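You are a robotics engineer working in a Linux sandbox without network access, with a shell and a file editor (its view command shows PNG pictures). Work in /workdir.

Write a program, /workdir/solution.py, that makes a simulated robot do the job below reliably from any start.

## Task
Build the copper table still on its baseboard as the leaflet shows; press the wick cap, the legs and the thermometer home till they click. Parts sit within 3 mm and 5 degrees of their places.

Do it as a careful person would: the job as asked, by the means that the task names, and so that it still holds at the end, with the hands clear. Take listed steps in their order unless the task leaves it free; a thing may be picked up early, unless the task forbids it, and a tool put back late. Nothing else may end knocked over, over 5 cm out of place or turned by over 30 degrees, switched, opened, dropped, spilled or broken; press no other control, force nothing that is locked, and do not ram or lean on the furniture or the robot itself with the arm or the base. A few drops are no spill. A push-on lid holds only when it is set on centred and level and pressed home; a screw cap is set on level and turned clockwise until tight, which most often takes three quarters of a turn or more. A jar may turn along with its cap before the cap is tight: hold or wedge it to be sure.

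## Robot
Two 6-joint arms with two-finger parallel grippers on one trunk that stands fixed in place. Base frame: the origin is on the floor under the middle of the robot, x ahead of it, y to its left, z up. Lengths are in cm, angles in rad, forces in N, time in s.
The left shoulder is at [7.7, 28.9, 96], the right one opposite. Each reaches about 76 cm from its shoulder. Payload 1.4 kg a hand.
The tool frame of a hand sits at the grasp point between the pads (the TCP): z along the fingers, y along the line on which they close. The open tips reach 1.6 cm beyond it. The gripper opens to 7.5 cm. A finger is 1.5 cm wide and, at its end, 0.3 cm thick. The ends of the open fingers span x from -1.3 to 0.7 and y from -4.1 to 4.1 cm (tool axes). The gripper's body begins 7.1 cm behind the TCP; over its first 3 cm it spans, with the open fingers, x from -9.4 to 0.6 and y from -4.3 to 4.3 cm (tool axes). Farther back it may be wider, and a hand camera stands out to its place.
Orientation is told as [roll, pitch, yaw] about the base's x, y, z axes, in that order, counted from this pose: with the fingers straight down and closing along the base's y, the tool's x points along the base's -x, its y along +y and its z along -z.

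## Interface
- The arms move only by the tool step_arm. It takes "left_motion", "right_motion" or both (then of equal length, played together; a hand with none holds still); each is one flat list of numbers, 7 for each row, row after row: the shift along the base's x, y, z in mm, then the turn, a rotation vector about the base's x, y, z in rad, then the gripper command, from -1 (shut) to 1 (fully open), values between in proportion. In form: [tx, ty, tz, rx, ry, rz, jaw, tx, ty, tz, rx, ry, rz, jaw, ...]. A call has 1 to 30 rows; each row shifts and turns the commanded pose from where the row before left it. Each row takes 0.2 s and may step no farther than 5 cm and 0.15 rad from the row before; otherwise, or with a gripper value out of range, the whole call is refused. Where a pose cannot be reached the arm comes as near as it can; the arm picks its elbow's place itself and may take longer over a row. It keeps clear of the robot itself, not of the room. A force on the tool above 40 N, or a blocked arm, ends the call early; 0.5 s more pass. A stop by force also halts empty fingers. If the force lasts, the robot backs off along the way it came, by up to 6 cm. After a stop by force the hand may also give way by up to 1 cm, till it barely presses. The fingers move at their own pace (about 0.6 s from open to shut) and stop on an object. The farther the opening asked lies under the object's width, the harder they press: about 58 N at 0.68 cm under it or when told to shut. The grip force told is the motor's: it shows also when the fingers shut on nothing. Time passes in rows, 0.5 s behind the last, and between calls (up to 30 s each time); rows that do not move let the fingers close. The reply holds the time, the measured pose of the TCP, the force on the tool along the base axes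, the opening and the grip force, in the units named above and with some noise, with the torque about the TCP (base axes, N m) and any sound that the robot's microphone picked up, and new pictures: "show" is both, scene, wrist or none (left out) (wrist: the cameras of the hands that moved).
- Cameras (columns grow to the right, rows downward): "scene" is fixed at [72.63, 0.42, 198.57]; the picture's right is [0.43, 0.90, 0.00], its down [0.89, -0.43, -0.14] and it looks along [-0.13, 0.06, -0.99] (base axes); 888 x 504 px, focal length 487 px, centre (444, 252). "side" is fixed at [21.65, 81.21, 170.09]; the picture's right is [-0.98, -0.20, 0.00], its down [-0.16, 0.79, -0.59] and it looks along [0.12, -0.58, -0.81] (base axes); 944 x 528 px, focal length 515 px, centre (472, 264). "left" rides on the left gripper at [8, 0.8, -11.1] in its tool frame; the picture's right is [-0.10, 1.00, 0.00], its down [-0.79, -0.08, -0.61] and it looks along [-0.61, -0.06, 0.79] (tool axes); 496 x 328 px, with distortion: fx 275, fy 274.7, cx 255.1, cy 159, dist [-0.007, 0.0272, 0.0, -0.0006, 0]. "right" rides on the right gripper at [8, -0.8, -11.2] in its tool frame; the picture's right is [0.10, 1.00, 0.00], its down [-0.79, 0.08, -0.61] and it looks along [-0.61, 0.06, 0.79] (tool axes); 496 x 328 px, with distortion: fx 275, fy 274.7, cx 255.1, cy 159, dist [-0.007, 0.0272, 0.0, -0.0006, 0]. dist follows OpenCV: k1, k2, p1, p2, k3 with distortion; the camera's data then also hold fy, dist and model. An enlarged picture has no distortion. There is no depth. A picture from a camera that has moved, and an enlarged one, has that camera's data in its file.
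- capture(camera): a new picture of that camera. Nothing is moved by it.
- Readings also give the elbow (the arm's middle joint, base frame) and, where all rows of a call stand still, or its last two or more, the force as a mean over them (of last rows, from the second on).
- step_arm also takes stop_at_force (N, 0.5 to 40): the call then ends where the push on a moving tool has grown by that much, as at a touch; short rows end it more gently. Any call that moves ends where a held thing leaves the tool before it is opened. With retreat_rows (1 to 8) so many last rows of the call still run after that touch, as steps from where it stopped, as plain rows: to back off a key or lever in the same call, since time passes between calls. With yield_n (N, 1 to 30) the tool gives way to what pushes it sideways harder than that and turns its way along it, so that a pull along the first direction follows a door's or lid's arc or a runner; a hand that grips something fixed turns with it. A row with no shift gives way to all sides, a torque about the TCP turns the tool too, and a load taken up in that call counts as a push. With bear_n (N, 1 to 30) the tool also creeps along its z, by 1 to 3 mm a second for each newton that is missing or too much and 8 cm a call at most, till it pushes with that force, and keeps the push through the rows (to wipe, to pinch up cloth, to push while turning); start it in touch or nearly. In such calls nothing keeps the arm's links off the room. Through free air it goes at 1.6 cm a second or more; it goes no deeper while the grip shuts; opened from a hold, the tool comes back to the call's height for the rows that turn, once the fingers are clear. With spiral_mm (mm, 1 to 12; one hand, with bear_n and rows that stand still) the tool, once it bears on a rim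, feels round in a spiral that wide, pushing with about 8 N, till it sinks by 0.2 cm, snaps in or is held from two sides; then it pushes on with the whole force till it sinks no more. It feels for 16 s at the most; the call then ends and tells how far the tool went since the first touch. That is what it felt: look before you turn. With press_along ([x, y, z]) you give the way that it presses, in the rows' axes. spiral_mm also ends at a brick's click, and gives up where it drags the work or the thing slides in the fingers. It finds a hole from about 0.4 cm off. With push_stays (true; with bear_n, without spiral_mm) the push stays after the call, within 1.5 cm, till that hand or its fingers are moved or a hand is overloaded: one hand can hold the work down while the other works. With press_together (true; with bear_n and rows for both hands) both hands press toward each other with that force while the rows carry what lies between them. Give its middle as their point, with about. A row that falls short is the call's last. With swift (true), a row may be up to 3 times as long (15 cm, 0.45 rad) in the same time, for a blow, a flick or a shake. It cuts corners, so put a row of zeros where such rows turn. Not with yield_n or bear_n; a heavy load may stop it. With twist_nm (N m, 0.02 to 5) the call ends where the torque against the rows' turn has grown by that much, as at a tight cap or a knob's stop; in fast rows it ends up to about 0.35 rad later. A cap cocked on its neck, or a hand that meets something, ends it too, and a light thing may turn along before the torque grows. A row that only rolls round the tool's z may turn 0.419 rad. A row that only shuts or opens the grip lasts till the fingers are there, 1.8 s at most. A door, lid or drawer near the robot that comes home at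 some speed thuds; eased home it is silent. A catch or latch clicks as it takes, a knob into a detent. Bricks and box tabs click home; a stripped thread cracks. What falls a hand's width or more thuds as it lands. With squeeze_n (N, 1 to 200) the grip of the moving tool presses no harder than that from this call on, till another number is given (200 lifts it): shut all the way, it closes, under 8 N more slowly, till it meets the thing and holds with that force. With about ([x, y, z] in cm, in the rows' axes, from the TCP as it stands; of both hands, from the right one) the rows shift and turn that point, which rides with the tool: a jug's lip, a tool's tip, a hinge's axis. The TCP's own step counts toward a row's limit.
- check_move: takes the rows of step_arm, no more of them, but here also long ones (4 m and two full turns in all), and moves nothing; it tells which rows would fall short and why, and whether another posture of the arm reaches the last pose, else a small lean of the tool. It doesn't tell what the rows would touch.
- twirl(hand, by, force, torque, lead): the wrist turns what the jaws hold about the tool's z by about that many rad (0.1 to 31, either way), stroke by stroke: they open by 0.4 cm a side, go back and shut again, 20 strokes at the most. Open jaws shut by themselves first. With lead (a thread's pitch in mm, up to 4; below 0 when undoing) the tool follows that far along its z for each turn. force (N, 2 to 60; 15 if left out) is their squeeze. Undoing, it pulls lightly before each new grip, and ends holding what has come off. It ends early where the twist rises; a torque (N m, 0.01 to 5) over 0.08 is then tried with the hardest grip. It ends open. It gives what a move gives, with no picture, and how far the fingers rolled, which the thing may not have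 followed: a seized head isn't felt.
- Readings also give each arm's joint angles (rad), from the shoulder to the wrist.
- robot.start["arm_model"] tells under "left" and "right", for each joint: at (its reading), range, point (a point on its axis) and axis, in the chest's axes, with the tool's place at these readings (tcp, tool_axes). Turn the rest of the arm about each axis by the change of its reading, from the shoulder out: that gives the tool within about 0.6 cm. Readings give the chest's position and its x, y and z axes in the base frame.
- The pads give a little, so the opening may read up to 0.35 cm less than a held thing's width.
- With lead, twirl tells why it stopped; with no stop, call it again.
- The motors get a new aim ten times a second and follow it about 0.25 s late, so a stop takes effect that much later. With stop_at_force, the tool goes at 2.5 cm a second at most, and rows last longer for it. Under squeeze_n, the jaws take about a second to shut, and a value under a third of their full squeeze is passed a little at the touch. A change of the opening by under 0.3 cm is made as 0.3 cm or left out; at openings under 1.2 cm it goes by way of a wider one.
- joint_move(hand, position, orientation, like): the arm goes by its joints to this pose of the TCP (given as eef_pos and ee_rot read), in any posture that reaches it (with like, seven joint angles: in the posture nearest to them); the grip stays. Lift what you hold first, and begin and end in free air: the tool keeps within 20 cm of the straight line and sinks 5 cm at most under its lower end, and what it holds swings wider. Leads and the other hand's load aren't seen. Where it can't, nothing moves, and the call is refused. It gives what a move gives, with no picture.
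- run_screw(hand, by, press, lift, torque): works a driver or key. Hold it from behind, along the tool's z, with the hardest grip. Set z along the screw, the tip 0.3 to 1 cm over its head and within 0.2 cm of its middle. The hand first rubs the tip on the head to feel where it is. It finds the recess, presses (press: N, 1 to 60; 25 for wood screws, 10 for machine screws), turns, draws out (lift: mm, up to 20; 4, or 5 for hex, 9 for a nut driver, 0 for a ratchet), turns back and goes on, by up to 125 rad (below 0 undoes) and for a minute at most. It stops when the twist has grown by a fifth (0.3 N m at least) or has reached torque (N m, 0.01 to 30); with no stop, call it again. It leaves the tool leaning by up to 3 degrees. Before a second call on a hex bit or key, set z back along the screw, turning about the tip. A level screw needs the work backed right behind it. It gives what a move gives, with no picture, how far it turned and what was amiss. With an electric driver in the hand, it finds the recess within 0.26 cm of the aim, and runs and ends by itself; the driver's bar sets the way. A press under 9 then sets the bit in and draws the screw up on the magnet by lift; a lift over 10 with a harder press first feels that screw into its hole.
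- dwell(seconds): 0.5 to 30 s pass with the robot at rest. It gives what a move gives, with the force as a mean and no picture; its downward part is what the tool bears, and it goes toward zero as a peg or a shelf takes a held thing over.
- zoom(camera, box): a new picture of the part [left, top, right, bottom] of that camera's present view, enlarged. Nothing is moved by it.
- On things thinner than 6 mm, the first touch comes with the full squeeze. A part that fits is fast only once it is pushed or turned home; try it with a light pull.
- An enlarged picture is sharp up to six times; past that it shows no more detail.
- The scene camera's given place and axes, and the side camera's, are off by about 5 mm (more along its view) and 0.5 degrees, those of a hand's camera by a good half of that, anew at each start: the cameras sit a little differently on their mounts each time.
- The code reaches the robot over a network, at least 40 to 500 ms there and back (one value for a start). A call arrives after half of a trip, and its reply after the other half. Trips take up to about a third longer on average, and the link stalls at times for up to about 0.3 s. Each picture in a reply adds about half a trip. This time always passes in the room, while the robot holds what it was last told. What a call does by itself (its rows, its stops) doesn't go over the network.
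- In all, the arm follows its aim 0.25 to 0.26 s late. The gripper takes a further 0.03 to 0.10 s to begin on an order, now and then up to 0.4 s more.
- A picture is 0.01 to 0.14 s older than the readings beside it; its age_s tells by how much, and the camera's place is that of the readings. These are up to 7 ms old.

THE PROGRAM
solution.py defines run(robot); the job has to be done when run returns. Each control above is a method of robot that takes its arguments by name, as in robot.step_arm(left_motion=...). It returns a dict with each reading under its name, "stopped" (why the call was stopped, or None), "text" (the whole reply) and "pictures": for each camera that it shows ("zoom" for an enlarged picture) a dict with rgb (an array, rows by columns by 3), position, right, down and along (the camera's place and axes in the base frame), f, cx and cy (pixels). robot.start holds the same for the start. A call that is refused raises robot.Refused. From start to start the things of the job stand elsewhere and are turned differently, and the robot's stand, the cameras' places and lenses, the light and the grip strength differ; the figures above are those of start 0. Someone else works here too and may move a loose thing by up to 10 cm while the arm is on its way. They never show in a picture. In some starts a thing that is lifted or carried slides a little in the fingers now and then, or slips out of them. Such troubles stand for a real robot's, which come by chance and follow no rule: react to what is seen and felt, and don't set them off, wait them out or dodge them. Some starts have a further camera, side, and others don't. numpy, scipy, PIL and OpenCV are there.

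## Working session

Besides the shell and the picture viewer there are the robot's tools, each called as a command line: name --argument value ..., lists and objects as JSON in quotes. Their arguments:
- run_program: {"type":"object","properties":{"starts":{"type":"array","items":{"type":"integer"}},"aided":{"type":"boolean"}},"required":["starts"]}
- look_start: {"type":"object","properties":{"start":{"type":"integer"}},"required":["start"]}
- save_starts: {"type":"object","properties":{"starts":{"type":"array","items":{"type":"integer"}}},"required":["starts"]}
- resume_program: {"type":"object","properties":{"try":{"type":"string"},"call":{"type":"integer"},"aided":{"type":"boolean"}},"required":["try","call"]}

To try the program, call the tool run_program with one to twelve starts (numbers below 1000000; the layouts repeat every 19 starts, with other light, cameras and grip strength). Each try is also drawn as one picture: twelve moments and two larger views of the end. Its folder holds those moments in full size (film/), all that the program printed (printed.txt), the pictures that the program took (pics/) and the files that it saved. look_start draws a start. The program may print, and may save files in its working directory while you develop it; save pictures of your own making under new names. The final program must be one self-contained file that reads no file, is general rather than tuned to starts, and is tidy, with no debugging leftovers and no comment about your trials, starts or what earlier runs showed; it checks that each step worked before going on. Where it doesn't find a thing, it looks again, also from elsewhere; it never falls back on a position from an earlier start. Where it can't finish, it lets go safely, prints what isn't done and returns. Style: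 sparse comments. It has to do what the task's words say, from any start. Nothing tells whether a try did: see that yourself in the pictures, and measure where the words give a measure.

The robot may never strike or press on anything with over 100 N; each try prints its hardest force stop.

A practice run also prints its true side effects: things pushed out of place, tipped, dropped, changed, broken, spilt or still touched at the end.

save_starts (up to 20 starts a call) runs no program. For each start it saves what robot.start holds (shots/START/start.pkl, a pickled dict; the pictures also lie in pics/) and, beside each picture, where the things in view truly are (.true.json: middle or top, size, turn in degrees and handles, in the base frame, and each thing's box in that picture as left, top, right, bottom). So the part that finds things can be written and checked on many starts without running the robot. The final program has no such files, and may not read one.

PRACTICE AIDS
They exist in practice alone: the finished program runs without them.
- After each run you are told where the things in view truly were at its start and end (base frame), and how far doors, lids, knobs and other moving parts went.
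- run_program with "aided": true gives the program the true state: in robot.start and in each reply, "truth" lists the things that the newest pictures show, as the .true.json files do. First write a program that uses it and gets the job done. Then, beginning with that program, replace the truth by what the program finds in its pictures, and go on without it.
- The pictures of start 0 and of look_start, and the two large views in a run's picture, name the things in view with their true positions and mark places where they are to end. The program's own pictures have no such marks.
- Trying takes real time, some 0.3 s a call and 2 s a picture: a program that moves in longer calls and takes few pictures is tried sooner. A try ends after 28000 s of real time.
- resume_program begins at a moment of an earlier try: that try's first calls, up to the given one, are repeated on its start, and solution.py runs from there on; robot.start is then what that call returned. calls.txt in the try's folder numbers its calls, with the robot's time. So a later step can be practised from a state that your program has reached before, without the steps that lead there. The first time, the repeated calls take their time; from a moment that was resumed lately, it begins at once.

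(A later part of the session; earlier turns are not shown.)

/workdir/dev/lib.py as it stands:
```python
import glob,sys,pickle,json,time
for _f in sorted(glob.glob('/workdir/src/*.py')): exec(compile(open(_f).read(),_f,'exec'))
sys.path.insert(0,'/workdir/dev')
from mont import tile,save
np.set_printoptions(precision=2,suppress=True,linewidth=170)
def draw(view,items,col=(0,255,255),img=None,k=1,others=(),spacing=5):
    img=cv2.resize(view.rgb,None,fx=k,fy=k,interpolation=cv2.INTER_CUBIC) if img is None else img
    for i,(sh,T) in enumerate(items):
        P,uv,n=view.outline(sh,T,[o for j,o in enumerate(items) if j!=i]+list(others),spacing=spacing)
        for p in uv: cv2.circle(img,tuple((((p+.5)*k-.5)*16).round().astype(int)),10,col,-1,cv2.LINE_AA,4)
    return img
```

run_program --starts '[72,73,74,75,76,77,78,79]'

```text
start 72: the program ran to its end; ended at 1921 s after 935 calls; force stops 0; side effects: none; picture: runs/029_start72/film.png
truly, at the start (base frame, cm): still baseboard middle [44.3, -4.3, 78.4], turned -98.0 degrees; spirit burner middle [28.3, -1.5, 75.8], turned 100.0 degrees; stand ring middle [42.8, 29.1, 75.9], turned -89.0 degrees; copper boiler middle [25.8, 32.2, 78.4], turned -48.0 degrees; herb sieve middle [44.5, 45.6, 76.8], turned 50.0 degrees; onion head middle [29.4, -41.0, 78.9], turned -176.0 degrees; receiving glass middle [44.0, -33.4, 76.3], turned -162.0 degrees; copper cooler middle [25.8, -22.1, 77.9], turned 35.0 degrees; copper coil middle [65.0, -58.6, 76.6], turned 105.0 degrees; wick cap middle [53.6, 16.4, 75.3], turned 129.0 degrees; stand leg middle [53.5, -30.9, 79.6], turned -90.0 degrees; stand leg middle [53.5, -34.4, 79.6], turned -90.0 degrees; stand leg middle [53.5, -37.9, 79.6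], turned -90.0 degrees; dial thermometer middle [57.6, -30.0, 75.8], turned -92.0 degrees; ring rest middle [42.8, 29.1, 74.9], turned -109.0 degrees; drilled parts block middle [53.5, -40.1, 75.1], turned -90.0 degrees
truly, at the end (base frame, cm): still baseboard middle [44.3, -4.3, 78.4], turned -98.0 degrees; spirit burner middle [45.3, 4.2, 77.6], turned 132.0 degrees; stand ring middle [45.4, 4.2, 85.0], turned 142.0 degrees; copper boiler middle [45.4, 4.1, 87.1], turned -46.0 degrees; herb sieve middle [45.4, 4.1, 90.9], turned 3.0 degrees; onion head middle [44.7, -0.7, 95.3], turned -99.0 degrees; receiving glass middle [42.7, -16.0, 78.1], turned -81.0 degrees; copper cooler middle [43.4, -10.6, 85.9], turned -99.0 degrees; copper coil middle [43.6, -8.8, 87.1], turned 156.0 degrees; stand leg middle [51.2, 3.4, 80.8], turned -57.0 degrees; stand leg middle [43.2, 9.5, 80.8], turned -38.0 degrees; stand leg middle [41.9, -0.4, 80.8], turned -36.0 degrees; dial thermometer middle [45.4, 4.1, 98.8], turned 175.0 degrees
Trying again, as the right arm was stopped: stopped in row 1 (right hand): the held thing left the tool; the commanded pose is now the measured one.
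The still is built.

start 73: the program ran to its end; ended at 1299 s after 830 calls; force stops 0; side effects: none; picture: runs/029_start73/film.png
truly, at the start (base frame, cm): still baseboard middle [43.0, 10.0, 78.4], turned -90.0 degrees; spirit burner middle [26.7, 13.7, 75.8], turned -103.0 degrees; stand ring middle [54.0, 38.8, 75.9], turned -86.0 degrees; copper boiler middle [27.6, 30.7, 78.4], turned -80.0 degrees; herb sieve middle [60.4, 23.4, 76.8], turned -95.0 degrees; onion head middle [43.6, -22.0, 78.9], turned -86.0 degrees; receiving glass middle [22.9, -0.7, 76.3], turned 128.0 degrees; copper cooler middle [29.3, -15.0, 77.9], turned -26.0 degrees; copper coil middle [37.9, -30.6, 76.6], turned -41.0 degrees; wick cap middle [29.6, -3.2, 75.3], turned -180.0 degrees; stand leg middle [53.5, -14.3, 79.6], turned -92.0 degrees; stand leg middle [53.4, -17.7, 79.6], turned -92.0 degrees; stand leg middle [53.2, -21.2, 79.6], turned -92.0 degrees; dial thermometer middle [57.3, -5.9, 75.8], turned 125.0 degrees; ring rest middle [54.0, 38.8, 74.9], turned -106.0 degrees; drilled parts block middle [53.2, -23.5, 75.1], turned -92.0 degrees
truly, at the end (base frame, cm): still baseboard middle [43.0, 10.0, 78.4], turned -90.0 degrees; spirit burner middle [43.0, 18.5, 77.6], turned -53.0 degrees; stand ring middle [42.9, 18.5, 85.0], turned 150.0 degrees; copper boiler middle [42.9, 18.5, 87.1], turned -100.0 degrees; herb sieve middle [42.8, 18.5, 90.9], turned -85.0 degrees; onion head middle [42.8, 13.5, 95.3], turned -90.0 degrees; receiving glass middle [43.1, -1.7, 78.1], turned 18.0 degrees; copper cooler middle [42.9, 3.6, 85.9], turned -92.0 degrees; copper coil middle [42.9, 5.5, 87.1], turned 5.0 degrees; wick cap middle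 [43.0, 18.5, 79.9], turned -169.0 degrees; stand leg middle [48.8, 18.5, 80.8], turned -69.0 degrees; stand leg middle [40.1, 13.5, 80.8], turned -51.0 degrees; stand leg middle [40.1, 23.5, 80.8], turned -40.0 degrees; dial thermometer middle [42.8, 18.5, 98.8], turned 162.0 degrees
The still is built.

start 74: the program ran to its end; ended at 1811 s after 1046 calls; force stops 0; side effects: none; picture: runs/029_start74/film.png
truly, at the start (base frame, cm): still baseboard middle [53.8, 6.6, 78.4], turned -84.0 degrees; spirit burner middle [38.0, 14.7, 75.8], turned -56.0 degrees; stand ring middle [64.0, 36.4, 75.9], turned -85.0 degrees; copper boiler middle [43.0, 34.0, 78.4], turned 70.0 degrees; herb sieve middle [31.8, 37.7, 76.8], turned 141.0 degrees; onion head middle [38.8, -8.5, 78.9], turned -86.0 degrees; receiving glass middle [30.8, -11.5, 76.3], turned -77.0 degrees; copper cooler middle [38.3, -24.9, 77.9], turned 156.0 degrees; copper coil middle [71.6, 6.5, 76.6], turned -165.0 degrees; wick cap middle [29.8, 4.9, 75.3], turned -2.0 degrees; stand leg middle [57.4, -16.1, 79.6], turned -108.0 degrees; stand leg middle [56.3, -19.4, 79.6], turned -108.0 degrees; stand leg middle [55.2, -22.7, 79.6], turned -108.0 degrees; dial thermometer middle [61.0, -18.4, 76.2], turned -65.0 degrees; ring rest middle [64.0, 36.4, 74.9], turned -105.0 degrees; drilled parts block middle [54.5, -24.9, 75.1], turned -108.0 degrees
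truly, at the end (base frame, cm): still baseboard middle [53.7, 6.6, 78.4], turned -84.0 degrees; spirit burner middle [52.9, 15.1, 77.6], turned 50.0 degrees; stand ring middle [52.9, 15.0, 85.0], turned 156.0 degrees; copper boiler middle [52.8, 15.0, 87.1], turned 46.0 degrees; herb sieve middle [52.7, 15.0, 90.9], turned 67.0 degrees; onion head middle [53.3, 10.1, 95.3], turned -84.0 degrees; receiving glass middle [55.1, -5.0, 78.1], turned -81.0 degrees; copper cooler middle [54.4, 0.2, 85.9], turned -83.0 degrees; copper coil middle [54.1, 2.1, 87.1], turned 25.0 degrees; wick cap middle [52.9, 15.1, 79.9], turned -36.0 degrees; stand leg middle [58.6, 15.7, 80.8], turned -85.0 degrees; stand leg middle [50.5, 9.7, 80.8], turned -65.0 degrees; stand leg middle [49.4, 19.7, 80.8], turned -99.0 degrees; dial thermometer middle [52.7, 15.0, 98.8], turned -129.0 degrees; safety goggles middle [-27.0, 73.0, 99.7], turned 105.0 degrees
Trying again, as the burner does not go in.
Trying again, as the fingers have not closed on the thermometer.
Trying again, as there is less room round the thermometer than it seemed.
Trying again, as the fingers have not closed on the thermometer.
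Trying again, as there is less room round the thermometer than it seemed.
The still is built.

start 75: the program ran to its end; ended at 1479 s after 913 calls; force stops 0; side effects: none; picture: runs/029_start75/film.png
truly, at the start (base frame, cm): still baseboard middle [48.0, 0.0, 78.4], turned -90.0 degrees; spirit burner middle [62.0, 13.9, 75.8], turned 125.0 degrees; stand ring middle [54.2, 30.9, 75.9], turned -63.0 degrees; copper boiler middle [36.0, 28.0, 78.4], turned 125.0 degrees; herb sieve middle [49.3, 45.1, 76.8], turned 138.0 degrees; onion head middle [36.7, -30.6, 78.9], turned -74.0 degrees; receiving glass middle [32.0, -7.4, 76.3], turned 148.0 degrees; copper cooler middle [30.7, 3.9, 77.9], turned 143.0 degrees; copper coil middle [66.7, -6.7, 76.6], turned -174.0 degrees; wick cap middle [27.5, 12.6, 75.3], turned -78.0 degrees; stand leg middle [56.0, -23.8, 79.6], turned -73.0 degrees; stand leg middle [57.0, -27.2, 79.6], turned -73.0 degrees; stand leg middle [58.0, -30.5, 79.6], turned -73.0 degrees; dial thermometer middle [63.0, 3.4, 75.8], turned 45.0 degrees; ring rest middle [54.2, 30.9, 74.9], turned -83.0 degrees; drilled parts block middle [58.6, -32.7, 75.1], turned -73.0 degrees
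truly, at the end (base frame, cm): still baseboard middle [48.0, 0.0, 78.4], turned -90.0 degrees; spirit burner middle [47.9, 8.5, 77.6], turned 106.0 degrees; stand ring middle [48.0, 8.5, 85.0], turned -90.0 degrees; copper boiler middle [47.9, 8.4, 87.1], turned 95.0 degrees; herb sieve middle [47.9, 8.4, 90.9], turned 99.0 degrees; onion head middle [47.9, 3.4, 95.3], turned -90.0 degrees; receiving glass middle [48.0, -11.8, 78.1], turned -162.0 degrees; copper cooler middle [48.0, -6.4, 85.9], turned -89.0 degrees; copper coil middle [47.9, -4.5, 87.1], turned 114.0 degrees; wick cap middle [47.9, 8.5, 79.9], turned -87.0 degrees; stand leg middle [53.8, 8.5, 80.8], turned -50.0 degrees; stand leg middle [45.1, 13.5, 80.8], turned -29.0 degrees; stand leg middle [45.1, 3.5, 80.8], turned -12.0 degrees; dial thermometer middle [47.9, 8.4, 98.8], turned 65.0 degrees
Trying again, as there is no clear way for the left arm.
The still is built.

start 76: the program ran to its end; ended at 1772 s after 901 calls; force stops 0; side effects: none; picture: runs/029_start76/film.png
truly, at the start (base frame, cm): still baseboard middle [48.0, 10.0, 78.4], turned -90.0 degrees; spirit burner middle [61.3, 15.0, 75.8], turned 80.0 degrees; stand ring middle [44.3, 39.3, 75.9], turned -88.0 degrees; copper boiler middle [28.9, 20.4, 78.4], turned -106.0 degrees; herb sieve middle [41.3, 58.7, 76.8], turned 163.0 degrees; onion head middle [43.6, -18.8, 78.9], turned -97.0 degrees; receiving glass middle [62.5, -20.2, 76.3], turned 81.0 degrees; copper cooler middle [31.6, -15.3, 77.9], turned -27.0 degrees; copper coil middle [80.7, -34.8, 76.6], turned 130.0 degrees; wick cap middle [33.0, -2.2, 75.3], turned -42.0 degrees; stand leg middle [54.7, -15.8, 79.6],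 turned -95.0 degrees; stand leg middle [54.4, -19.3, 79.6], turned -95.0 degrees; stand leg middle [54.1, -22.8, 79.6], turned -95.0 degrees; dial thermometer middle [62.5, 2.4, 75.8], turned -168.0 degrees; ring rest middle [44.3, 39.3, 74.9], turned -108.0 degrees; drilled parts block middle [53.9, -25.0, 75.1], turned -95.0 degrees
truly, at the end (base frame, cm): still baseboard middle [48.0, 10.0, 78.4], turned -90.0 degrees; spirit burner middle [47.9, 18.6, 77.6], turned 59.0 degrees; stand ring middle [48.0, 18.5, 85.0], turned -90.0 degrees; copper boiler middle [48.0, 18.5, 87.1], turned -97.0 degrees; herb sieve middle [48.1, 18.5, 90.9], turned 103.0 degrees; onion head middle [48.0, 13.5, 95.3], turned -91.0 degrees; receiving glass middle [48.1, -1.7, 78.1], turned 171.0 degrees; copper cooler middle [48.1, 3.7, 85.9], turned -88.0 degrees; copper coil middle [48.0, 5.5, 87.2], turned 139.0 degrees; stand leg middle [45.1, 23.5, 80.8], turned -38.0 degrees; stand leg middle [45.1, 13.5, 80.8], turned -51.0 degrees; dial thermometer middle [48.0, 18.5, 98.8], turned -139.0 degrees
Trying again, as there is no clear way for the right arm.
Trying again, as the coil cannot be set in as it is held.
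Trying again, as the coil is not where it was.
The still is built.

start 77: the program ran to its end; ended at 2037 s after 1237 calls; force stops 0; side effects: none; picture: runs/029_start77/film.png
truly, at the start (base frame, cm): still baseboard middle [55.6, 9.2, 78.4], turned -93.0 degrees; spirit burner middle [39.3, -4.9, 75.8], turned 151.0 degrees; stand ring middle [64.3, 38.5, 75.9], turned -66.0 degrees; copper boiler middle [44.1, 40.9, 78.4], turned -1.0 degrees; herb sieve middle [42.9, 56.0, 76.8], turned -7.0 degrees; onion head middle [51.9, -20.2, 78.9], turned -92.0 degrees; receiving glass middle [42.1, -29.9, 76.3], turned 64.0 degrees; copper cooler middle [39.9, -18.1, 77.9], turned -40.0 degrees; copper coil middle [41.2, -35.0, 76.6], turned -69.0 degrees; wick cap middle [45.1, 31.3, 75.3], turned -51.0 degrees; stand leg middle [64.5, -12.5, 79.6], turned -90.0 degrees; stand leg middle [64.5, -16.0, 79.6], turned -90.0 degrees; stand leg middle [64.5, -19.5, 79.6], turned -90.0 degrees; dial thermometer middle [75.4, -22.3, 75.8], turned 21.0 degrees; ring rest middle [64.3, 38.5, 74.9], turned -86.0 degrees
truly, at the end (base frame, cm): still baseboard middle [64.3, 8.3, 78.4], turned -88.0 degrees; spirit burner middle [64.0, 16.9, 77.6], turned -177.0 degrees; stand ring middle [63.9, 16.8, 85.0], turned -88.0 degrees; copper boiler middle [63.9, 16.8, 87.1], turned -28.0 degrees; herb sieve middle [63.8, 16.8, 90.9], turned -53.0 degrees; onion head middle [64.1, 11.9, 95.3], turned -87.0 degrees; receiving glass middle [64.6, -3.6, 78.1], turned 101.0 degrees; copper cooler middle [64.4, 2.0, 85.9], turned -90.0 degrees; copper coil middle [64.4, 3.9, 87.2], turned -23.0 degrees; wick cap middle [64.0, 16.9, 79.9], turned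 -39.0 degrees; stand leg middle [69.8, 17.0, 80.8], turned -55.0 degrees; stand leg middle [60.9, 21.7, 80.8], turned -105.0 degrees; stand leg middle [61.2, 11.7, 80.8], turned -105.0 degrees; dial thermometer middle [63.9, 16.8, 98.8], turned 79.0 degrees
Trying again, as the still is not where it was.
Trying again, as the glass is not where it was.
Trying again, as the glass is not where it was.
Trying again, as the glass is not where it was.
Trying again, as the glass is not seen in the fingers.
Trying again, as the glass is not where it was.
Trying again, as a pose is out of the right arm's reach.
The still is built.

start 78: the program ran to its end; ended at 1436 s after 785 calls; force stops 0; side effects: none; picture: runs/029_start78/film.png
truly, at the start (base frame, cm): still baseboard middle [46.1, -4.2, 78.4], turned -99.0 degrees; spirit burner middle [31.1, 10.1, 75.8], turned -118.0 degrees; stand ring middle [51.4, 24.2, 75.9], turned -94.0 degrees; copper boiler middle [35.7, 29.8, 78.4], turned 61.0 degrees; herb sieve middle [33.3, 42.3, 76.8], turned -61.0 degrees; onion head middle [37.0, -31.6, 78.9], turned -93.0 degrees; receiving glass middle [23.5, 1.3, 76.3], turned 110.0 degrees; copper cooler middle [25.4, -34.6, 77.9], turned 128.0 degrees; copper coil middle [59.4, -44.2, 76.6], turned 139.0 degrees; wick cap middle [31.9, -3.6, 75.3], turned 37.0 degrees; stand leg middle [49.4, -26.0, 79.6], turned -90.0 degrees; stand leg middle [49.4, -29.5, 79.6], turned -90.0 degrees; stand leg middle [49.4, -33.0, 79.6], turned -90.0 degrees; dial thermometer middle [39.7, -54.5, 75.8], turned -89.0 degrees; ring rest middle [51.4, 24.2, 74.9], turned -114.0 degrees; drilled parts block middle [49.4, -35.2, 75.1], turned -90.0 degrees
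truly, at the end (base frame, cm): still baseboard middle [46.1, -4.2, 78.4], turned -99.0 degrees; spirit burner middle [47.4, 4.2, 77.6], turned -97.0 degrees; stand ring middle [47.5, 4.3, 85.0], turned -99.0 degrees; copper boiler middle [47.5, 4.3, 87.1], turned 32.0 degrees; onion head middle [46.9, -0.5, 95.3], turned -98.0 degrees; receiving glass middle [44.3, -15.9, 78.1], turned 22.0 degrees; copper cooler middle [45.1, -10.5, 85.9], turned -99.0 degrees; copper coil middle [45.5, -8.6, 87.2], turned -147.0 degrees; wick cap middle [47.4, 4.2, 79.9], turned -32.0 degrees; stand leg middle [53.2, 3.3, 80.8], turned -60.0 degrees; stand leg middle [45.4, 9.6, 80.8], turned -39.0 degrees; stand leg middle [43.8, -0.3, 80.8], turned -48.0 degrees; dial thermometer middle [47.6, 4.3, 98.8], turned -138.0 degrees
Trying again, as the cooler is not where it was.
The still is built.

start 79: the program ran to its end; ended at 1595 s after 913 calls; force stops 0; side effects: none; picture: runs/029_start79/film.png
truly, at the start (base frame, cm): still baseboard middle [53.0, 5.0, 78.4], turned -90.0 degrees; spirit burner middle [38.0, 13.6, 75.8], turned -131.0 degrees; stand ring middle [52.2, 38.6, 75.9], turned -73.0 degrees; copper boiler middle [36.1, 46.4, 78.4], turned -6.0 degrees; herb sieve middle [33.1, 25.5, 76.8], turned -3.0 degrees; onion head middle [45.9, -27.2, 78.9], turned -86.0 degrees; receiving glass middle [36.7, -1.6, 76.3], turned -38.0 degrees; copper cooler middle [34.2, -20.7, 77.9], turned 25.0 degrees; copper coil middle [72.2, -36.8, 76.6], turned 3.0 degrees; wick cap middle [66.8, 8.1, 75.3], turned 5.0 degrees; stand leg middle [56.4, -21.8, 79.6], turned -88.0 degrees; stand leg middle [56.5, -25.3, 79.6], turned -88.0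 degrees; stand leg middle [56.6, -28.8, 79.6], turned -88.0 degrees; dial thermometer middle [65.4, -2.0, 75.8], turned 131.0 degrees; drilled parts block middle [56.7, -31.0, 75.1], turned -88.0 degrees; ring rest middle [52.2, 38.6, 74.9], turned -93.0 degrees
truly, at the end (base frame, cm): still baseboard middle [53.0, 5.0, 78.4], turned -90.0 degrees; spirit burner middle [53.0, 13.6, 77.6], turned -130.0 degrees; stand ring middle [53.0, 13.5, 85.0], turned -90.0 degrees; copper boiler middle [52.9, 13.5, 87.1], turned -56.0 degrees; herb sieve middle [52.8, 13.5, 90.9], turned 26.0 degrees; onion head middle [52.8, 8.6, 95.3], turned -90.0 degrees; receiving glass middle [53.0, -6.8, 78.1], turned -17.0 degrees; copper cooler middle [52.9, -1.4, 85.9], turned -90.0 degrees; copper coil middle [52.9, 0.4, 87.1], turned 59.0 degrees; wick cap middle [53.0, 13.6, 79.9], turned 0.0 degrees; stand leg middle [58.8, 13.5, 80.8], turned -41.0 degrees; stand leg middle [50.1, 8.5, 80.8], turned -31.0 degrees; stand leg middle [50.1, 18.5, 80.8], turned -9.0 degrees; dial thermometer middle [52.9, 13.5, 98.8], turned 104.0 degrees
Trying again, as the cap cannot be set in as it is held.
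Trying again, as the cap is not where it was.
The still is built.
```

```bash
cd /workdir; ls runs | tail -12; wc -l src/*.py; cat dev/show.sh; cat dev/x5.py
```

```text
028_start68
028_start69
028_start70
028_start71
029_start72
029_start73
029_start74
029_start75
029_start76
029_start77
029_start78
029_start79
    80 src/a_math.py
   181 src/b_shapes.py
    66 src/c_parts.py
   207 src/d_view.py
    68 src/e_kin.py
   238 src/f_arm.py
   159 src/g_room.py
   114 src/h_plan.py
   234 src/h_survey.py
   248 src/i_cell.py
   446 src/k_job.py
  2041 total
#!/bin/bash
# show.sh RUN PART [n] : condensed log of a step
awk "/STEP $2 ${3:-}/{f=1} f{print} /SEATED/{if(f)exit}" runs/$1/log.txt | grep -v "trim\|seek\|glance" | sed 's/  */ /g; s/\[ /[/g; s/ \]/]/g' | cut -d']' -f2- | sed 's/ F .*//; s/ measure //; s/real.*//' | cut -c1-90 | tr '\n' ';' | cut -c1-${4:-3000}; echo
exec(open('/workdir/dev/lib.py').read()); exec(open('/workdir/dev/hooks.py').read())
_run=run
def run(robot):
    profile()
    try: _run(Spy(robot))
    except Exception: log(traceback.format_exc()); print('CRASH')
    signal.setitimer(signal.ITIMER_PROF,0)
    log('END real %.0f'%(time.time()-T0)); pickle.dump(REC,open('rec.pkl','wb')); pickle.dump(PROF,open('prof.pkl','wb'))
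```

```bash
cd /workdir; cat src/k_job.py
```

```text
# ---------------------------------------------------------------- the job

class Job(Cell):
    def __init__(self, robot):
        super().__init__(robot)
        self.parts, self.sockets = [body for kind in KIT for body in self.things if body.kind == kind], {}

    def goal(self, part):
        kit = KIT[part.kind]
        T = pose(apply(self.named(kit.on).T, kit.at), self.board.T[:3, :3]) @ pose([*self.sockets.get(part, (0, 0)), 0])
        funnel = self.named("coil")
        if part.kind == "head" and self.board.bears(funnel):
            T = shifted(T, (self.named("sieve").centre - T[:3, 3]) * [0.5, 0.5, 0])
            T = T @ spin(np.clip(heading(apply(inv(T) @ funnel.T, 9 * EZ)), -2 * DEG, 2 * DEG))
        return T

    def home(self, part):
        kit = KIT[part.kind]
        if not (part.sure and part.parent is self.named(kit.on)):
            return False
        if kit.click:
            return part.clicked
        off = inv(self.goal(part)) @ part.T
        turn = 0 if kit.turns == 36 else wrap(heading(off[:, 0]), 2 * np.pi / kit.turns)
        return norm(off[:3, 3]) < 0.3 and off[2, 2] > np.cos(4.5 * DEG) and abs(turn) < 4.5 * DEG

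    @contextlib.contextmanager
    def foreseen(self, part):
        """For a while, things stand as they will when a part's turn has come."""
        before = [(p, p.parent, p.local) for p in self.parts[:self.parts.index(part)] if not self.board.bears(p)]
        for p, _, _ in before:
            p.put(self.goal(p), self.named(KIT[p.kind].on))
        yield self.goal(part)
        for p, parent, local in before:
            p.parent, p.local = parent, local

    def demands(self, part, T):
        """How far a part has to rise to come free of a place, and how hard it is pressed there."""
        kit = KIT[part.kind]
        seated = norm((T - self.goal(part))[:2, 3]) < 1.5
        return (kit.gates[0] + 1.5, kit.click) if seated else (3, 0)

    def options(self, T, held, room, wanted=(True, True), push=0):
        G, widths, _ = held
        return np.array([effort(arm, room, T @ G, opening(widths)[:, None], w, push) for arm, w in zip(self.arms, wanted)])

    def room(self, part, T):
        return Room(solids(self.besides(part)) + [(part.shape, T)])

    def choose(self, part, start, goal):
        """The cost, arm, hold and width that take a part from one pose to another."""
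        G, widths, costs = held = holds_between(part, start, goal)
        here, there, turns, (rise, push) = self.room(part, start), self.room(part, goal), KIT[part.kind].turns, self.demands(part, goal)
        pick = self.options(start, held, here, np.isfinite(best_turn(self.options(goal, held, None), turns)))
        put = self.options(goal, held, there, np.isfinite(best_turn(pick, turns)), push)
        for _ in range(60):
            total = pick + best_turn(put, turns) + costs[:, None]
            a, h, t = np.unravel_index(np.argmin(total), total.shape)
            if np.isinf(total[a, h, t]):
                break
            same = np.arange(t, t + 36, 36 // turns) % 36
            u, arm, width = same[np.argmin(put[a, h, same])], self.arms[a], opening(widths[h])
            if way_out(arm, here, start @ G[h, t], width, self.demands(part, start)[0]) is None:
                pick[a, h, t] = np.inf
            elif way_out(arm, there, goal @ G[h, u], width, rise) is None:
                put[a, h, u] = np.inf
            else:
                return Plan(total[a, h, t], arm, G[h, t], widths[h])
        return NO_PLAN

    def free_places(self, part, flat):
        """Poses in which a part can be set down between the other things, and how cramped each is."""
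        yaws = [0] if KIT[part.kind].turns == 36 and flat[2, 2] > 0.95 else np.arange(12) * 30 * DEG
        if part.kind == "ring" and self.named("rest").sure and flat[2, 3] > TABLE + 1.5:
            return shifted(self.named("rest").T, 1.8 * EZ) @ spin(yaws), 0 * yaws
        others = np.concatenate([apply(b.T, b.shape.points) for b in self.besides(part)])[:, :2]
        radius = norm(apply(flat, part.shape.points)[:, :2], axis=1).max()
        spots = np.reshape(np.mgrid[20:75:3.0, -55:56:3.0], (2, -1)).T
        clear = np.where(within(self.corners, spots, -radius - 3), cKDTree(others).query(spots)[0] - radius, 0)
        spots, clear = spots[clear > 1.5], clear[clear > 1.5]
        places = np.array([pose([*p, 0]) @ spin(yaw) @ flat for p in spots for yaw in yaws]).reshape(-1, 4, 4)
        return places, np.repeat(0.25 * np.maximum(5 - clear, 0), len(yaws))

    def detour(self, part, flat, goal):
        """The best way to a goal with a new grip on the table between: its cost, the first plan and that place."""
        G, _, costs = held = holds_between(part, part.T, flat)
        places, rough = self.free_places(part, flat)
        with self.foreseen(part):
            last = self.options(goal, held, self.room(part, goal), push=self.demands(part, goal)[1])
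        upright = (np.abs((flat @ G)[..., 2, 1]) < 0.1) & ((flat @ G)[..., 2, 2] < -0.5)
        for end in self.options(part.T, held, self.room(part, part.T)), last:
            known = np.where(upright, best_turn(end, KIT[part.kind].turns) + costs[:, None], np.inf)
            least = np.full(len(places), np.inf)
            for arm, cost in zip(self.arms, known):
                ok = np.isfinite(cost)
                for hold, c in list(zip(G[ok], cost[ok]))[::ok.sum() // 150 + 1]:
                    least = np.minimum(least, c + effort(arm, None, places @ hold, 0))
            rough = rough + least
        best = (np.inf, NO_PLAN, None)
        for _ in range(12):
            if not np.isfinite(rough).any() or rough.min() + 0.5 > best[0]:
                break
            T = places[np.argmin(rough)]
            rough = rough + 1.5 * (norm(places[:, :3, 3] - T[:3, 3], axis=1) < 7) * (places[:, :3, 2] @ T[:3, 2] > 0.8)
            first = self.choose(part, part.T, T)
            if first.arm:
                with self.foreseen(part):
                    best = min(best, (first.cost + self.choose(part, T, goal).cost, first, T), key=lambda way: way[0])
        return best

    def next_move(self, part):
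        """The plan for a part, and the place on the table where it is to be gripped anew, if it needs one."""
        goal, flats = self.goal(part), as_set_down(part.kind)
        plan = self.choose(part, part.T, goal)
        if plan.cost < 3.5:
            return plan, None
        places, cramped = self.free_places(part, flats[0])
        handy = places[np.argsort(cramped + 0.1 * norm(np.abs(places[:, :2, 3]) - [38, 22], axis=1))[:1]]
        for end, flat in [(goal, flat) for flat in flats] + [(end, flat) for end in handy for flat in flats[1:]]:
            cost, first, place = self.detour(part, flat, end)
            if cost + 0.5 < plan.cost:
                return first, place
            if plan.arm:
                return plan, None
        raise Mishap("neither hand can bring the %s to its place" % part.kind)

    def spot(self, arm, part, shift, turn):
        """Measures a part that stands or lies with a hand's camera."""
        view = arm.look(part.centre, part.shape.radius + 2 * shift + 0.5)
        F = pose(part.centre)
        fit = seek([view], [(part.shape, inv(F) @ part.T)], F, doubt_at_rest(part.T, shift, turn), self.hiding(arm, part))
        if fit.score < CLEAR * part.faint:
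            part.sure = False
            raise Mishap("the %s is not where it was" % part.kind)
        part.put(fit.T @ inv(F) @ part.T)

    def take(self, part, plan):
        (arm, G, width), rise, planned = plan[1:], self.demands(part, part.T)[0], part.T
        back = way_out(arm, self.room(part, part.T), part.T @ G, opening(width), rise)
        arm.jaw = opening(width)
        self.travel(arm, arm.solve(shifted(part.T @ G, back))[0])
        self.spot(arm, part, 0.5, 3)
        if KIT[part.kind].turns == 36:
            G = spin(-heading((inv(planned) @ part.T)[:, 0])) @ G
        if self.room(part, part.T).gaps(arm, arm.solve(part.T @ G)[0], opening(width)).min() < -0.15:
            raise Mishap("there is less room round the %s than it seemed" % part.kind)
        arm.reach(shifted(part.T @ G, back), 0.3, 1)
        arm.reach(part.T @ G, 0.2, 2)
        self.spot(arm, part, 0.15, 1)
        arm.reach(part.T @ G, 0.12, 5)
        if norm(gap(arm.T, part.T @ G)[:3]) > 0.6:
            raise Mishap("the %s hand does not get to the %s" % (arm.name, part.kind))
        ground = apply(part.T, part.shape.cloud)[:, 2].min() if part.kind == "leg" else TABLE
        if balls(arm, arm.q, width)[:, 2].min() < ground + 0.5:
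            arm.lower(0.3, 0.15)
        arm.grip(0, squeeze_n=KIT[part.kind].squeeze)
        if abs(arm.width + 0.12 - width) > min(0.45, 0.5 * width):
            part.sure = False
            arm.grip(opening(width))
            raise Mishap("the fingers have not closed on the %s" % part.kind)
        held = inv(arm.T) @ part.T
        held = shifted(held, -EY * apply(held @ G, PAD)[1])
        if part.kind == "leg":
            pinch = apply(held, apply(G, PAD) * EZ) * [1, 0, 1]
            held = pose(pinch, rot(swing(held[:3, 2], held[:3, 2] * [1, 0, 1]))) @ shifted(held, -pinch)
        part.parent, part.local, part.width = arm, held, arm.width
        arm.load, arm.refuge = part, None
        arm.reach(shifted(arm.T, rise * EZ), 0.6, 2)
        self.gauge(arm, [arm.look(part.centre, part.shape.radius + 2)], 0.25, 4)

    def gauge(self, arm, views, shift, turn):
        """Measures how a part sits in the fingers; tells whether it is seen there."""
        part, F, wide = arm.load, arm.T @ pose(PAD), turn >= 3
        prior = belief([shift, min(shift, 0.1), shift], [min(turn / 2, 2), turn, min(turn / 2, 2)], F[:3, :3])
        thin = part.kind == "leg"
        if thin and len(views) == 1:
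            # One picture tells neither the depth nor the swing of so thin a thing.
            turn, prior = 0, prior + belief([9, 9, 0.15], 1.2, rot(swing(EZ, part.centre - views[0].eye)))
        hiding = solids(self.besides(part)) + screens(arm, len(views) == 1)
        if part.kind == "cooler" and wide:
            part.put(respun(views, part, hiding), arm)
        group = [(part.shape, inv(F) @ part.T)]
        fit = seek(views, group, F, prior, hiding, list(F @ pose(R=rot(np.outer(np.arange(-4, 5) / 2 * turn * DEG, EY)))) if turn > 5 else None)
        if wide and (fit.score < 0.45 or thin):
            down, most = unit(-F[2, :3] * [1, 0, 1]), 70 if turn and fit.score < 0.45 else 0
            slid = [F @ pose(R=rot(a * DEG * EY)) @ pose(d * down) for a in range(-most, most + 1, 7) for d in np.arange(-1, 3.1, 0.5)]
            rivals = [seek(views, group, T, prior, hiding) for view in views for T in likeliest(view, group, slid, hiding, 0.7, 4)]
            fit = max([fit, *(rival for rival in rivals if rival.score > fit.score + 0.04)], key=lambda rival: merit(rival) + 3 * (rival is fit))
        seen = fit.score > 0.24 * part.faint
        if seen:
            part.put(fit.T @ inv(F) @ part.T, arm)
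        return seen

    def measure(self, arm, watcher, goal, wide=False):
        """The shift and turn that would take the part in the hand to the goal."""
        part = arm.load
        focus, radius = part.centre - EZ, part.shape.radius + (4 if wide else 2)
        own, across = (self.register(camera, focus, radius) for camera in (arm, watcher))
        views, both, slide = [across], own.tied and across.tied, (0.3, 3) if wide else (0.15, 1.5)
        if not both:
            seen = self.gauge(arm, [own], *slide)
            views += [self.register(camera, focus, radius + 2) for camera in self.fixed if camera is not watcher]
        if not any(view.tied for view in (own, *views)):
            raise Mishap("the still is not where it was")
        # The hand's own camera tells little along its line of sight.
        F = pose(part.centre)
        prior = belief([0.03, 0.03, 0.25], 0.2, rot(swing(EZ, part.centre - own.eye))) if own.tied else belief(0.25, 0.7)
        move = seek([v for v in views if v.tied], [(part.shape, inv(F) @ part.T)], F, prior, self.hiding(watcher, part)).T @ inv(F)
        arm.drift, own.T = move @ arm.drift, move @ own.T
        if both:
            seen = self.gauge(arm, [own, across], *slide)
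        if not seen:
            raise Mishap("the %s is not seen in the fingers" % part.kind)
        return gap(part.T, goal)

    def aim(self, arm, goal):
        """The goal, turned to suit the arm that holds the part, and the way out for its fingers, if there are any."""
        part = arm.load
        goals, (rise, push) = goal @ TURNS[::36 // KIT[part.kind].turns], self.demands(part, goal)
        room, width = self.room(part, goal), opening(arm.width)
        cost = effort(arm, room, goals @ inv(part.local), width, push=push)
        for i in np.argsort(cost)[:np.isfinite(cost).sum()]:
            back = way_out(arm, room, goals[i] @ inv(part.local), width, rise)
            if back is not None:
                return goals[i], back

    def carry(self, arm, goal):
        """Brings the part in the hand over a place, allowing for any slide on the way."""
        part = arm.load
        for _ in range(3):
            aimed, held = self.aim(arm, goal), part.local
            if not aimed:
                raise Mishap("the %s cannot be set in as it is held" % part.kind)
            turned, back = aimed
            self.travel(arm, arm.solve(shifted(turned, self.demands(part, goal)[0] * EZ) @ inv(held))[0])
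            self.gauge(arm, [arm.look(part.centre, part.shape.radius + 2)], 0.4, 8)
            if norm(gap(held, part.local) * [1, 1, 1, 8, 8, 8]) < 0.6:
                break
        return turned, back

    def post(self, arm, goal):
        """Brings the other hand's camera to where it sees the part and its seat from the side."""
        part, watcher, (rise, push) = arm.load, self.other(arm), self.demands(arm.load, goal)
        T, placed = goal @ inv(part.local), shifted(goal, KIT[part.kind].gates[0] * EZ)
        q, focus = arm.solve(T)[0], placed[:3, 3] + 0.5 * EZ
        postures, eyes = vantages(watcher, Room(solids(self.besides()), arm, q), focus, (24, 31, 39, 48))
        for busy in *arm.solve(shifted(T, np.array([rise * EZ, -4.5 * T[:3, 2]])))[0], arm.pressing(q, push):
            ok = Room([], arm, busy).gaps(watcher, postures, watcher.jaw).min(-1) > 1.5
            postures, eyes = postures[ok], eyes[ok]
        hiding = solids(self.besides(part)) + screens(arm, False, arm.solve(placed @ inv(part.local))[0])
        own = unit(focus - (T @ arm.mount)[:3, 3])
        return watcher if self.watch(watcher, postures, eyes, part, placed, focus, own, hiding) else self.fixed[-1]

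    def enter(self, arm, watcher, goal):
        """Lines the part up as it glides down to each opening, and lowers it; tells whether it went into the last."""
        part, kit = arm.load, KIT[arm.load.kind]
        for gate in kit.gates:
            high = (part.T - goal)[2, 3] - gate
            if high > 1.3 and not arm.lower(high - 1, 0.7):
                return False
            for i, hover in enumerate((0.6, 0.4, 0.3, 0.25, 0.25, 0.25)):
                arm.trim(shifted(goal, (gate + hover) * EZ) @ inv(part.local), part.local[:3, 3])
                d = self.measure(arm, watcher, goal)
                if norm(d[:2]) < kit.play * (0.7 + 0.15 * i) and norm(d[3:5 + (kit.turns < 36)]) < 1.2 * DEG:
                    break
            if norm(d[:2]) > 0.3:
                return False
        arm.lower((part.T - goal)[2, 3], 0.4)
        for _ in range(2):
            d = self.measure(arm, watcher, goal)
            if -d[2] < kit.gates[-1] - 0.25:
                return norm(d[:2]) < 0.4
            arm.bear(arm.T, 3)
        return False

    def press(self, arm, watcher, goal, sway):
        """Bears on the part, in ever firmer strokes if it is one that clicks; tells whether it is home."""
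        part, click, heard = arm.load, KIT[arm.load.kind].click, self.link.clicks
        T = shifted(goal, (part.T - goal)[:3, 3] * [1, 1, 0.5]) @ inv(part.local)
        with contextlib.suppress(Mishap):
            arm.bear(T, 3)
            borne = (part.T - goal)[2, 3] > -0.45
            for force in range(click - 4, 31, 5) if click and borne else ():
                T = shifted(T, EZ * (arm.T - T)[2, 3] / 2)
                if self.link.clicks > heard or not arm.stroke(T, force, sway):
                    break
            arm.bear(arm.T, 0)
            arm.relax()
        if click and self.link.clicks > heard:
            part.put(goal, arm)
            return True
        return abs(self.measure(arm, watcher, goal)[2]) < min(0.55 * KIT[part.kind].gates[-1], 0.5) and not click

    def release(self, arm, back, parent=None):
        part, width = arm.load, opening(arm.width)
        arm.line(arm.T)
        part.put(part.T, parent)
        part.clarity, arm.load, arm.refuge = 0, None, shifted(arm.T, back)
        arm.grip(width)
        arm.reach(arm.refuge, 0.6, 1)

    def set_down(self, arm, place):
        part = arm.load
        place, back = self.carry(arm, place)
        arm.reach(shifted(place, 3 * EZ) @ inv(part.local), 0.2, 2)
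        arm.lower(3.6, 0.4)
        self.release(arm, back)
        part.put(grounded(part.shape, shifted(place, (part.T - place)[:3, 3] * [1, 1, 0]), 1.2))
        self.spot(arm, part, 0.4, 4)

    def put_aside(self, arm):
        """Sets the part in the hand down wherever its hold allows, if need be from a finger's width up."""
        part, ways = arm.load, []
        flats = as_set_down(part.kind)
        for flat in flats + [shifted(flat, EZ) for flat in flats] + [resting(part.kind, part.T[:3, :3])]:
            places, cost = self.free_places(part, flat)
            cost = cost + effort(arm, None, places[:, None] @ TURNS[::max(3, 36 // KIT[part.kind].turns)] @ inv(part.local), 0).min(1)
            cost = cost + norm(places[:, :3, 3] - self.board.centre, axis=1) / 40
            for place in places[np.argsort(cost)[:np.isfinite(cost).sum()]][:60:3]:
                if len(ways) < 6 and self.aim(arm, place):
                    with self.foreseen(part) as goal:
                        ways.append((self.choose(part, place, goal).cost, place))
            if ways:
                return self.set_down(arm, min(ways, key=lambda way: way[0])[1])
        raise Mishap("there is no place to set the %s down" % part.kind)

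    def shift(self, part, plan, place):
        self.take(part, plan)
        self.set_down(plan.arm, place)
        self.park()

    def prepare(self, part):
        """Moves a part now if the still, once it is built up, would be in the way."""
        flat = as_set_down(part.kind)[0]
        with self.foreseen(part) as goal:
            later = self.choose(part, part.T, goal).cost
            later = min(later, self.detour(part, flat, goal)[0]) if later > 3.5 else later
        if later > 3.5:
            cost, plan, place = self.detour(part, flat, goal)
            if cost + 1 < later:
                self.shift(part, plan, place)

    def fetch(self, part):
        """Takes a part in a hold that suits its seat, by way of other places on the table if need be."""
        for _ in range(4):
            plan, place = self.next_move(part)
            if place is None:
                return self.take(part, plan)
            self.shift(part, plan, place)
        raise Mishap("the %s does not come to lie handily" % part.kind)

    def seat(self, arm):
        part, kit = arm.load, KIT[arm.load.kind]
        goal, back = self.carry(arm, self.goal(part))
        for attempt in range(4):
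            if attempt % 2 == 0:
                watcher = self.post(arm, goal)
            if norm(self.measure(arm, watcher, goal, True)[3:]) > 14 * DEG:
                raise Mishap("the %s has turned in the fingers" % part.kind)
            arm.reach(shifted(goal, (kit.gates[0] + 1) * EZ) @ inv(part.local), 0.2, 2)
            if self.enter(arm, watcher, goal) and any(self.press(arm, watcher, goal, sway) for sway in SWAYS.get(part.kind, [0])):
                break
            arm.line(shifted(arm.T, (kit.gates[0] + 1.3 - (part.T - goal)[2, 3]) * EZ))
            self.other(arm).shunned.append(self.other(arm).q)
        else:
            raise Mishap("the %s does not go in" % part.kind)
        part.clicked, arm.shunned, self.other(arm).shunned = kit.click > 0, [], []
        self.release(arm, back, self.named(kit.on))
        views = [self.register(camera, part.centre, part.shape.radius + 2, part) for camera in self.arms + self.fixed]
        F = pose(part.centre)
        fit = seek([v for v in views if v.tied], [(part.shape, inv(F) @ part.T)], F, belief(0.2, 2), solids(self.besides(part)) + screens(arm, True))
        part.sure = fit.score > 0.25 * part.faint
        if part.sure:
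            part.put(fit.T @ inv(F) @ part.T, part.parent)
        self.park(self.other(arm), arm)
        return gap(goal, part.T)

    def recover(self):
        """Gets both hands clear after a mishap, and notes a part that has left the fingers."""
        for arm in self.arms:
            part = arm.load
            with contextlib.suppress(Mishap):
                arm.relax()
            if np.abs(PARK[arm.name] - arm.q).max() > 0.15:
                arm.shunned.append(arm.q)
                with contextlib.suppress(Mishap):
                    arm.reach(shifted(arm.T, 2.5 * EZ) if arm.refuge is None else arm.refuge, 0.6, 1)
            if part and arm.width < part.width - min(0.6, 0.6 * part.width):
                part.put(shifted(as_set_down(part.kind)[0], part.centre * [1, 1, 0]))
                part.sure, arm.load, arm.jaw = False, None, OPEN
            arm.refuge = None

    def advance(self, part, failures):
        """One try at the next step."""
        for body in self.board, part:
            if body.local is None or self.calibrated and not body.sure:
                raise Mishap("the %s is not to be found" % body.kind)
        if not self.calibrated:
            self.calibrate()
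            far_first = sorted(THIRDS, key=lambda p: -apply(self.board.T, [*p, 0])[0])
            self.sockets = dict(zip((p for p in self.parts if p.kind == "leg"), far_first))
            return
        for arm in self.arms:
            if arm.load and (arm.load is not part or failures % 2 == 0 or not self.aim(arm, self.goal(part))):
                self.put_aside(arm)
                self.park()
        if any(part.bears(p) and not p.clicked for p in self.parts if p is not part):
            raise Mishap("the %s has shifted under the parts on it" % part.kind)
        if not isinstance(part.parent, Arm):
            if failures < 4 and part.kind in ("burner", "ring") and all(p.sure for p in self.parts):
                for later in self.parts[self.parts.index(part) + 1:]:
                    self.prepare(later)
            self.fetch(part)
        self.seat(part.parent)

    def build(self):
        """Works through the steps; gives the parts that are not in place."""
        tries = collections.Counter()
        while True:
            part = next((part for part in self.parts if not self.home(part)), self.board)
            tries[part] += 1
            if tries[part] > 8:
                break
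            try:
                self.park()
                self.glance()
                self.search()
                part = next((part for part in self.parts if not self.home(part)), None)
                if part is None:
                    return []
                self.advance(part, tries[part] - 1)
            except Mishap as mishap:
                print("Trying again, as %s." % mishap)
                self.recover()
        for arm in self.arms:
            with contextlib.suppress(Mishap):
                if arm.load:
                    self.put_aside(arm)
                self.park(arm)
        return [part for part in self.parts if not self.home(part)]


def run(robot):
    left = Job(robot).build()
    print("Not in place: %s." % ", ".join(part.kind for part in left) if left else "The still is built.")
```

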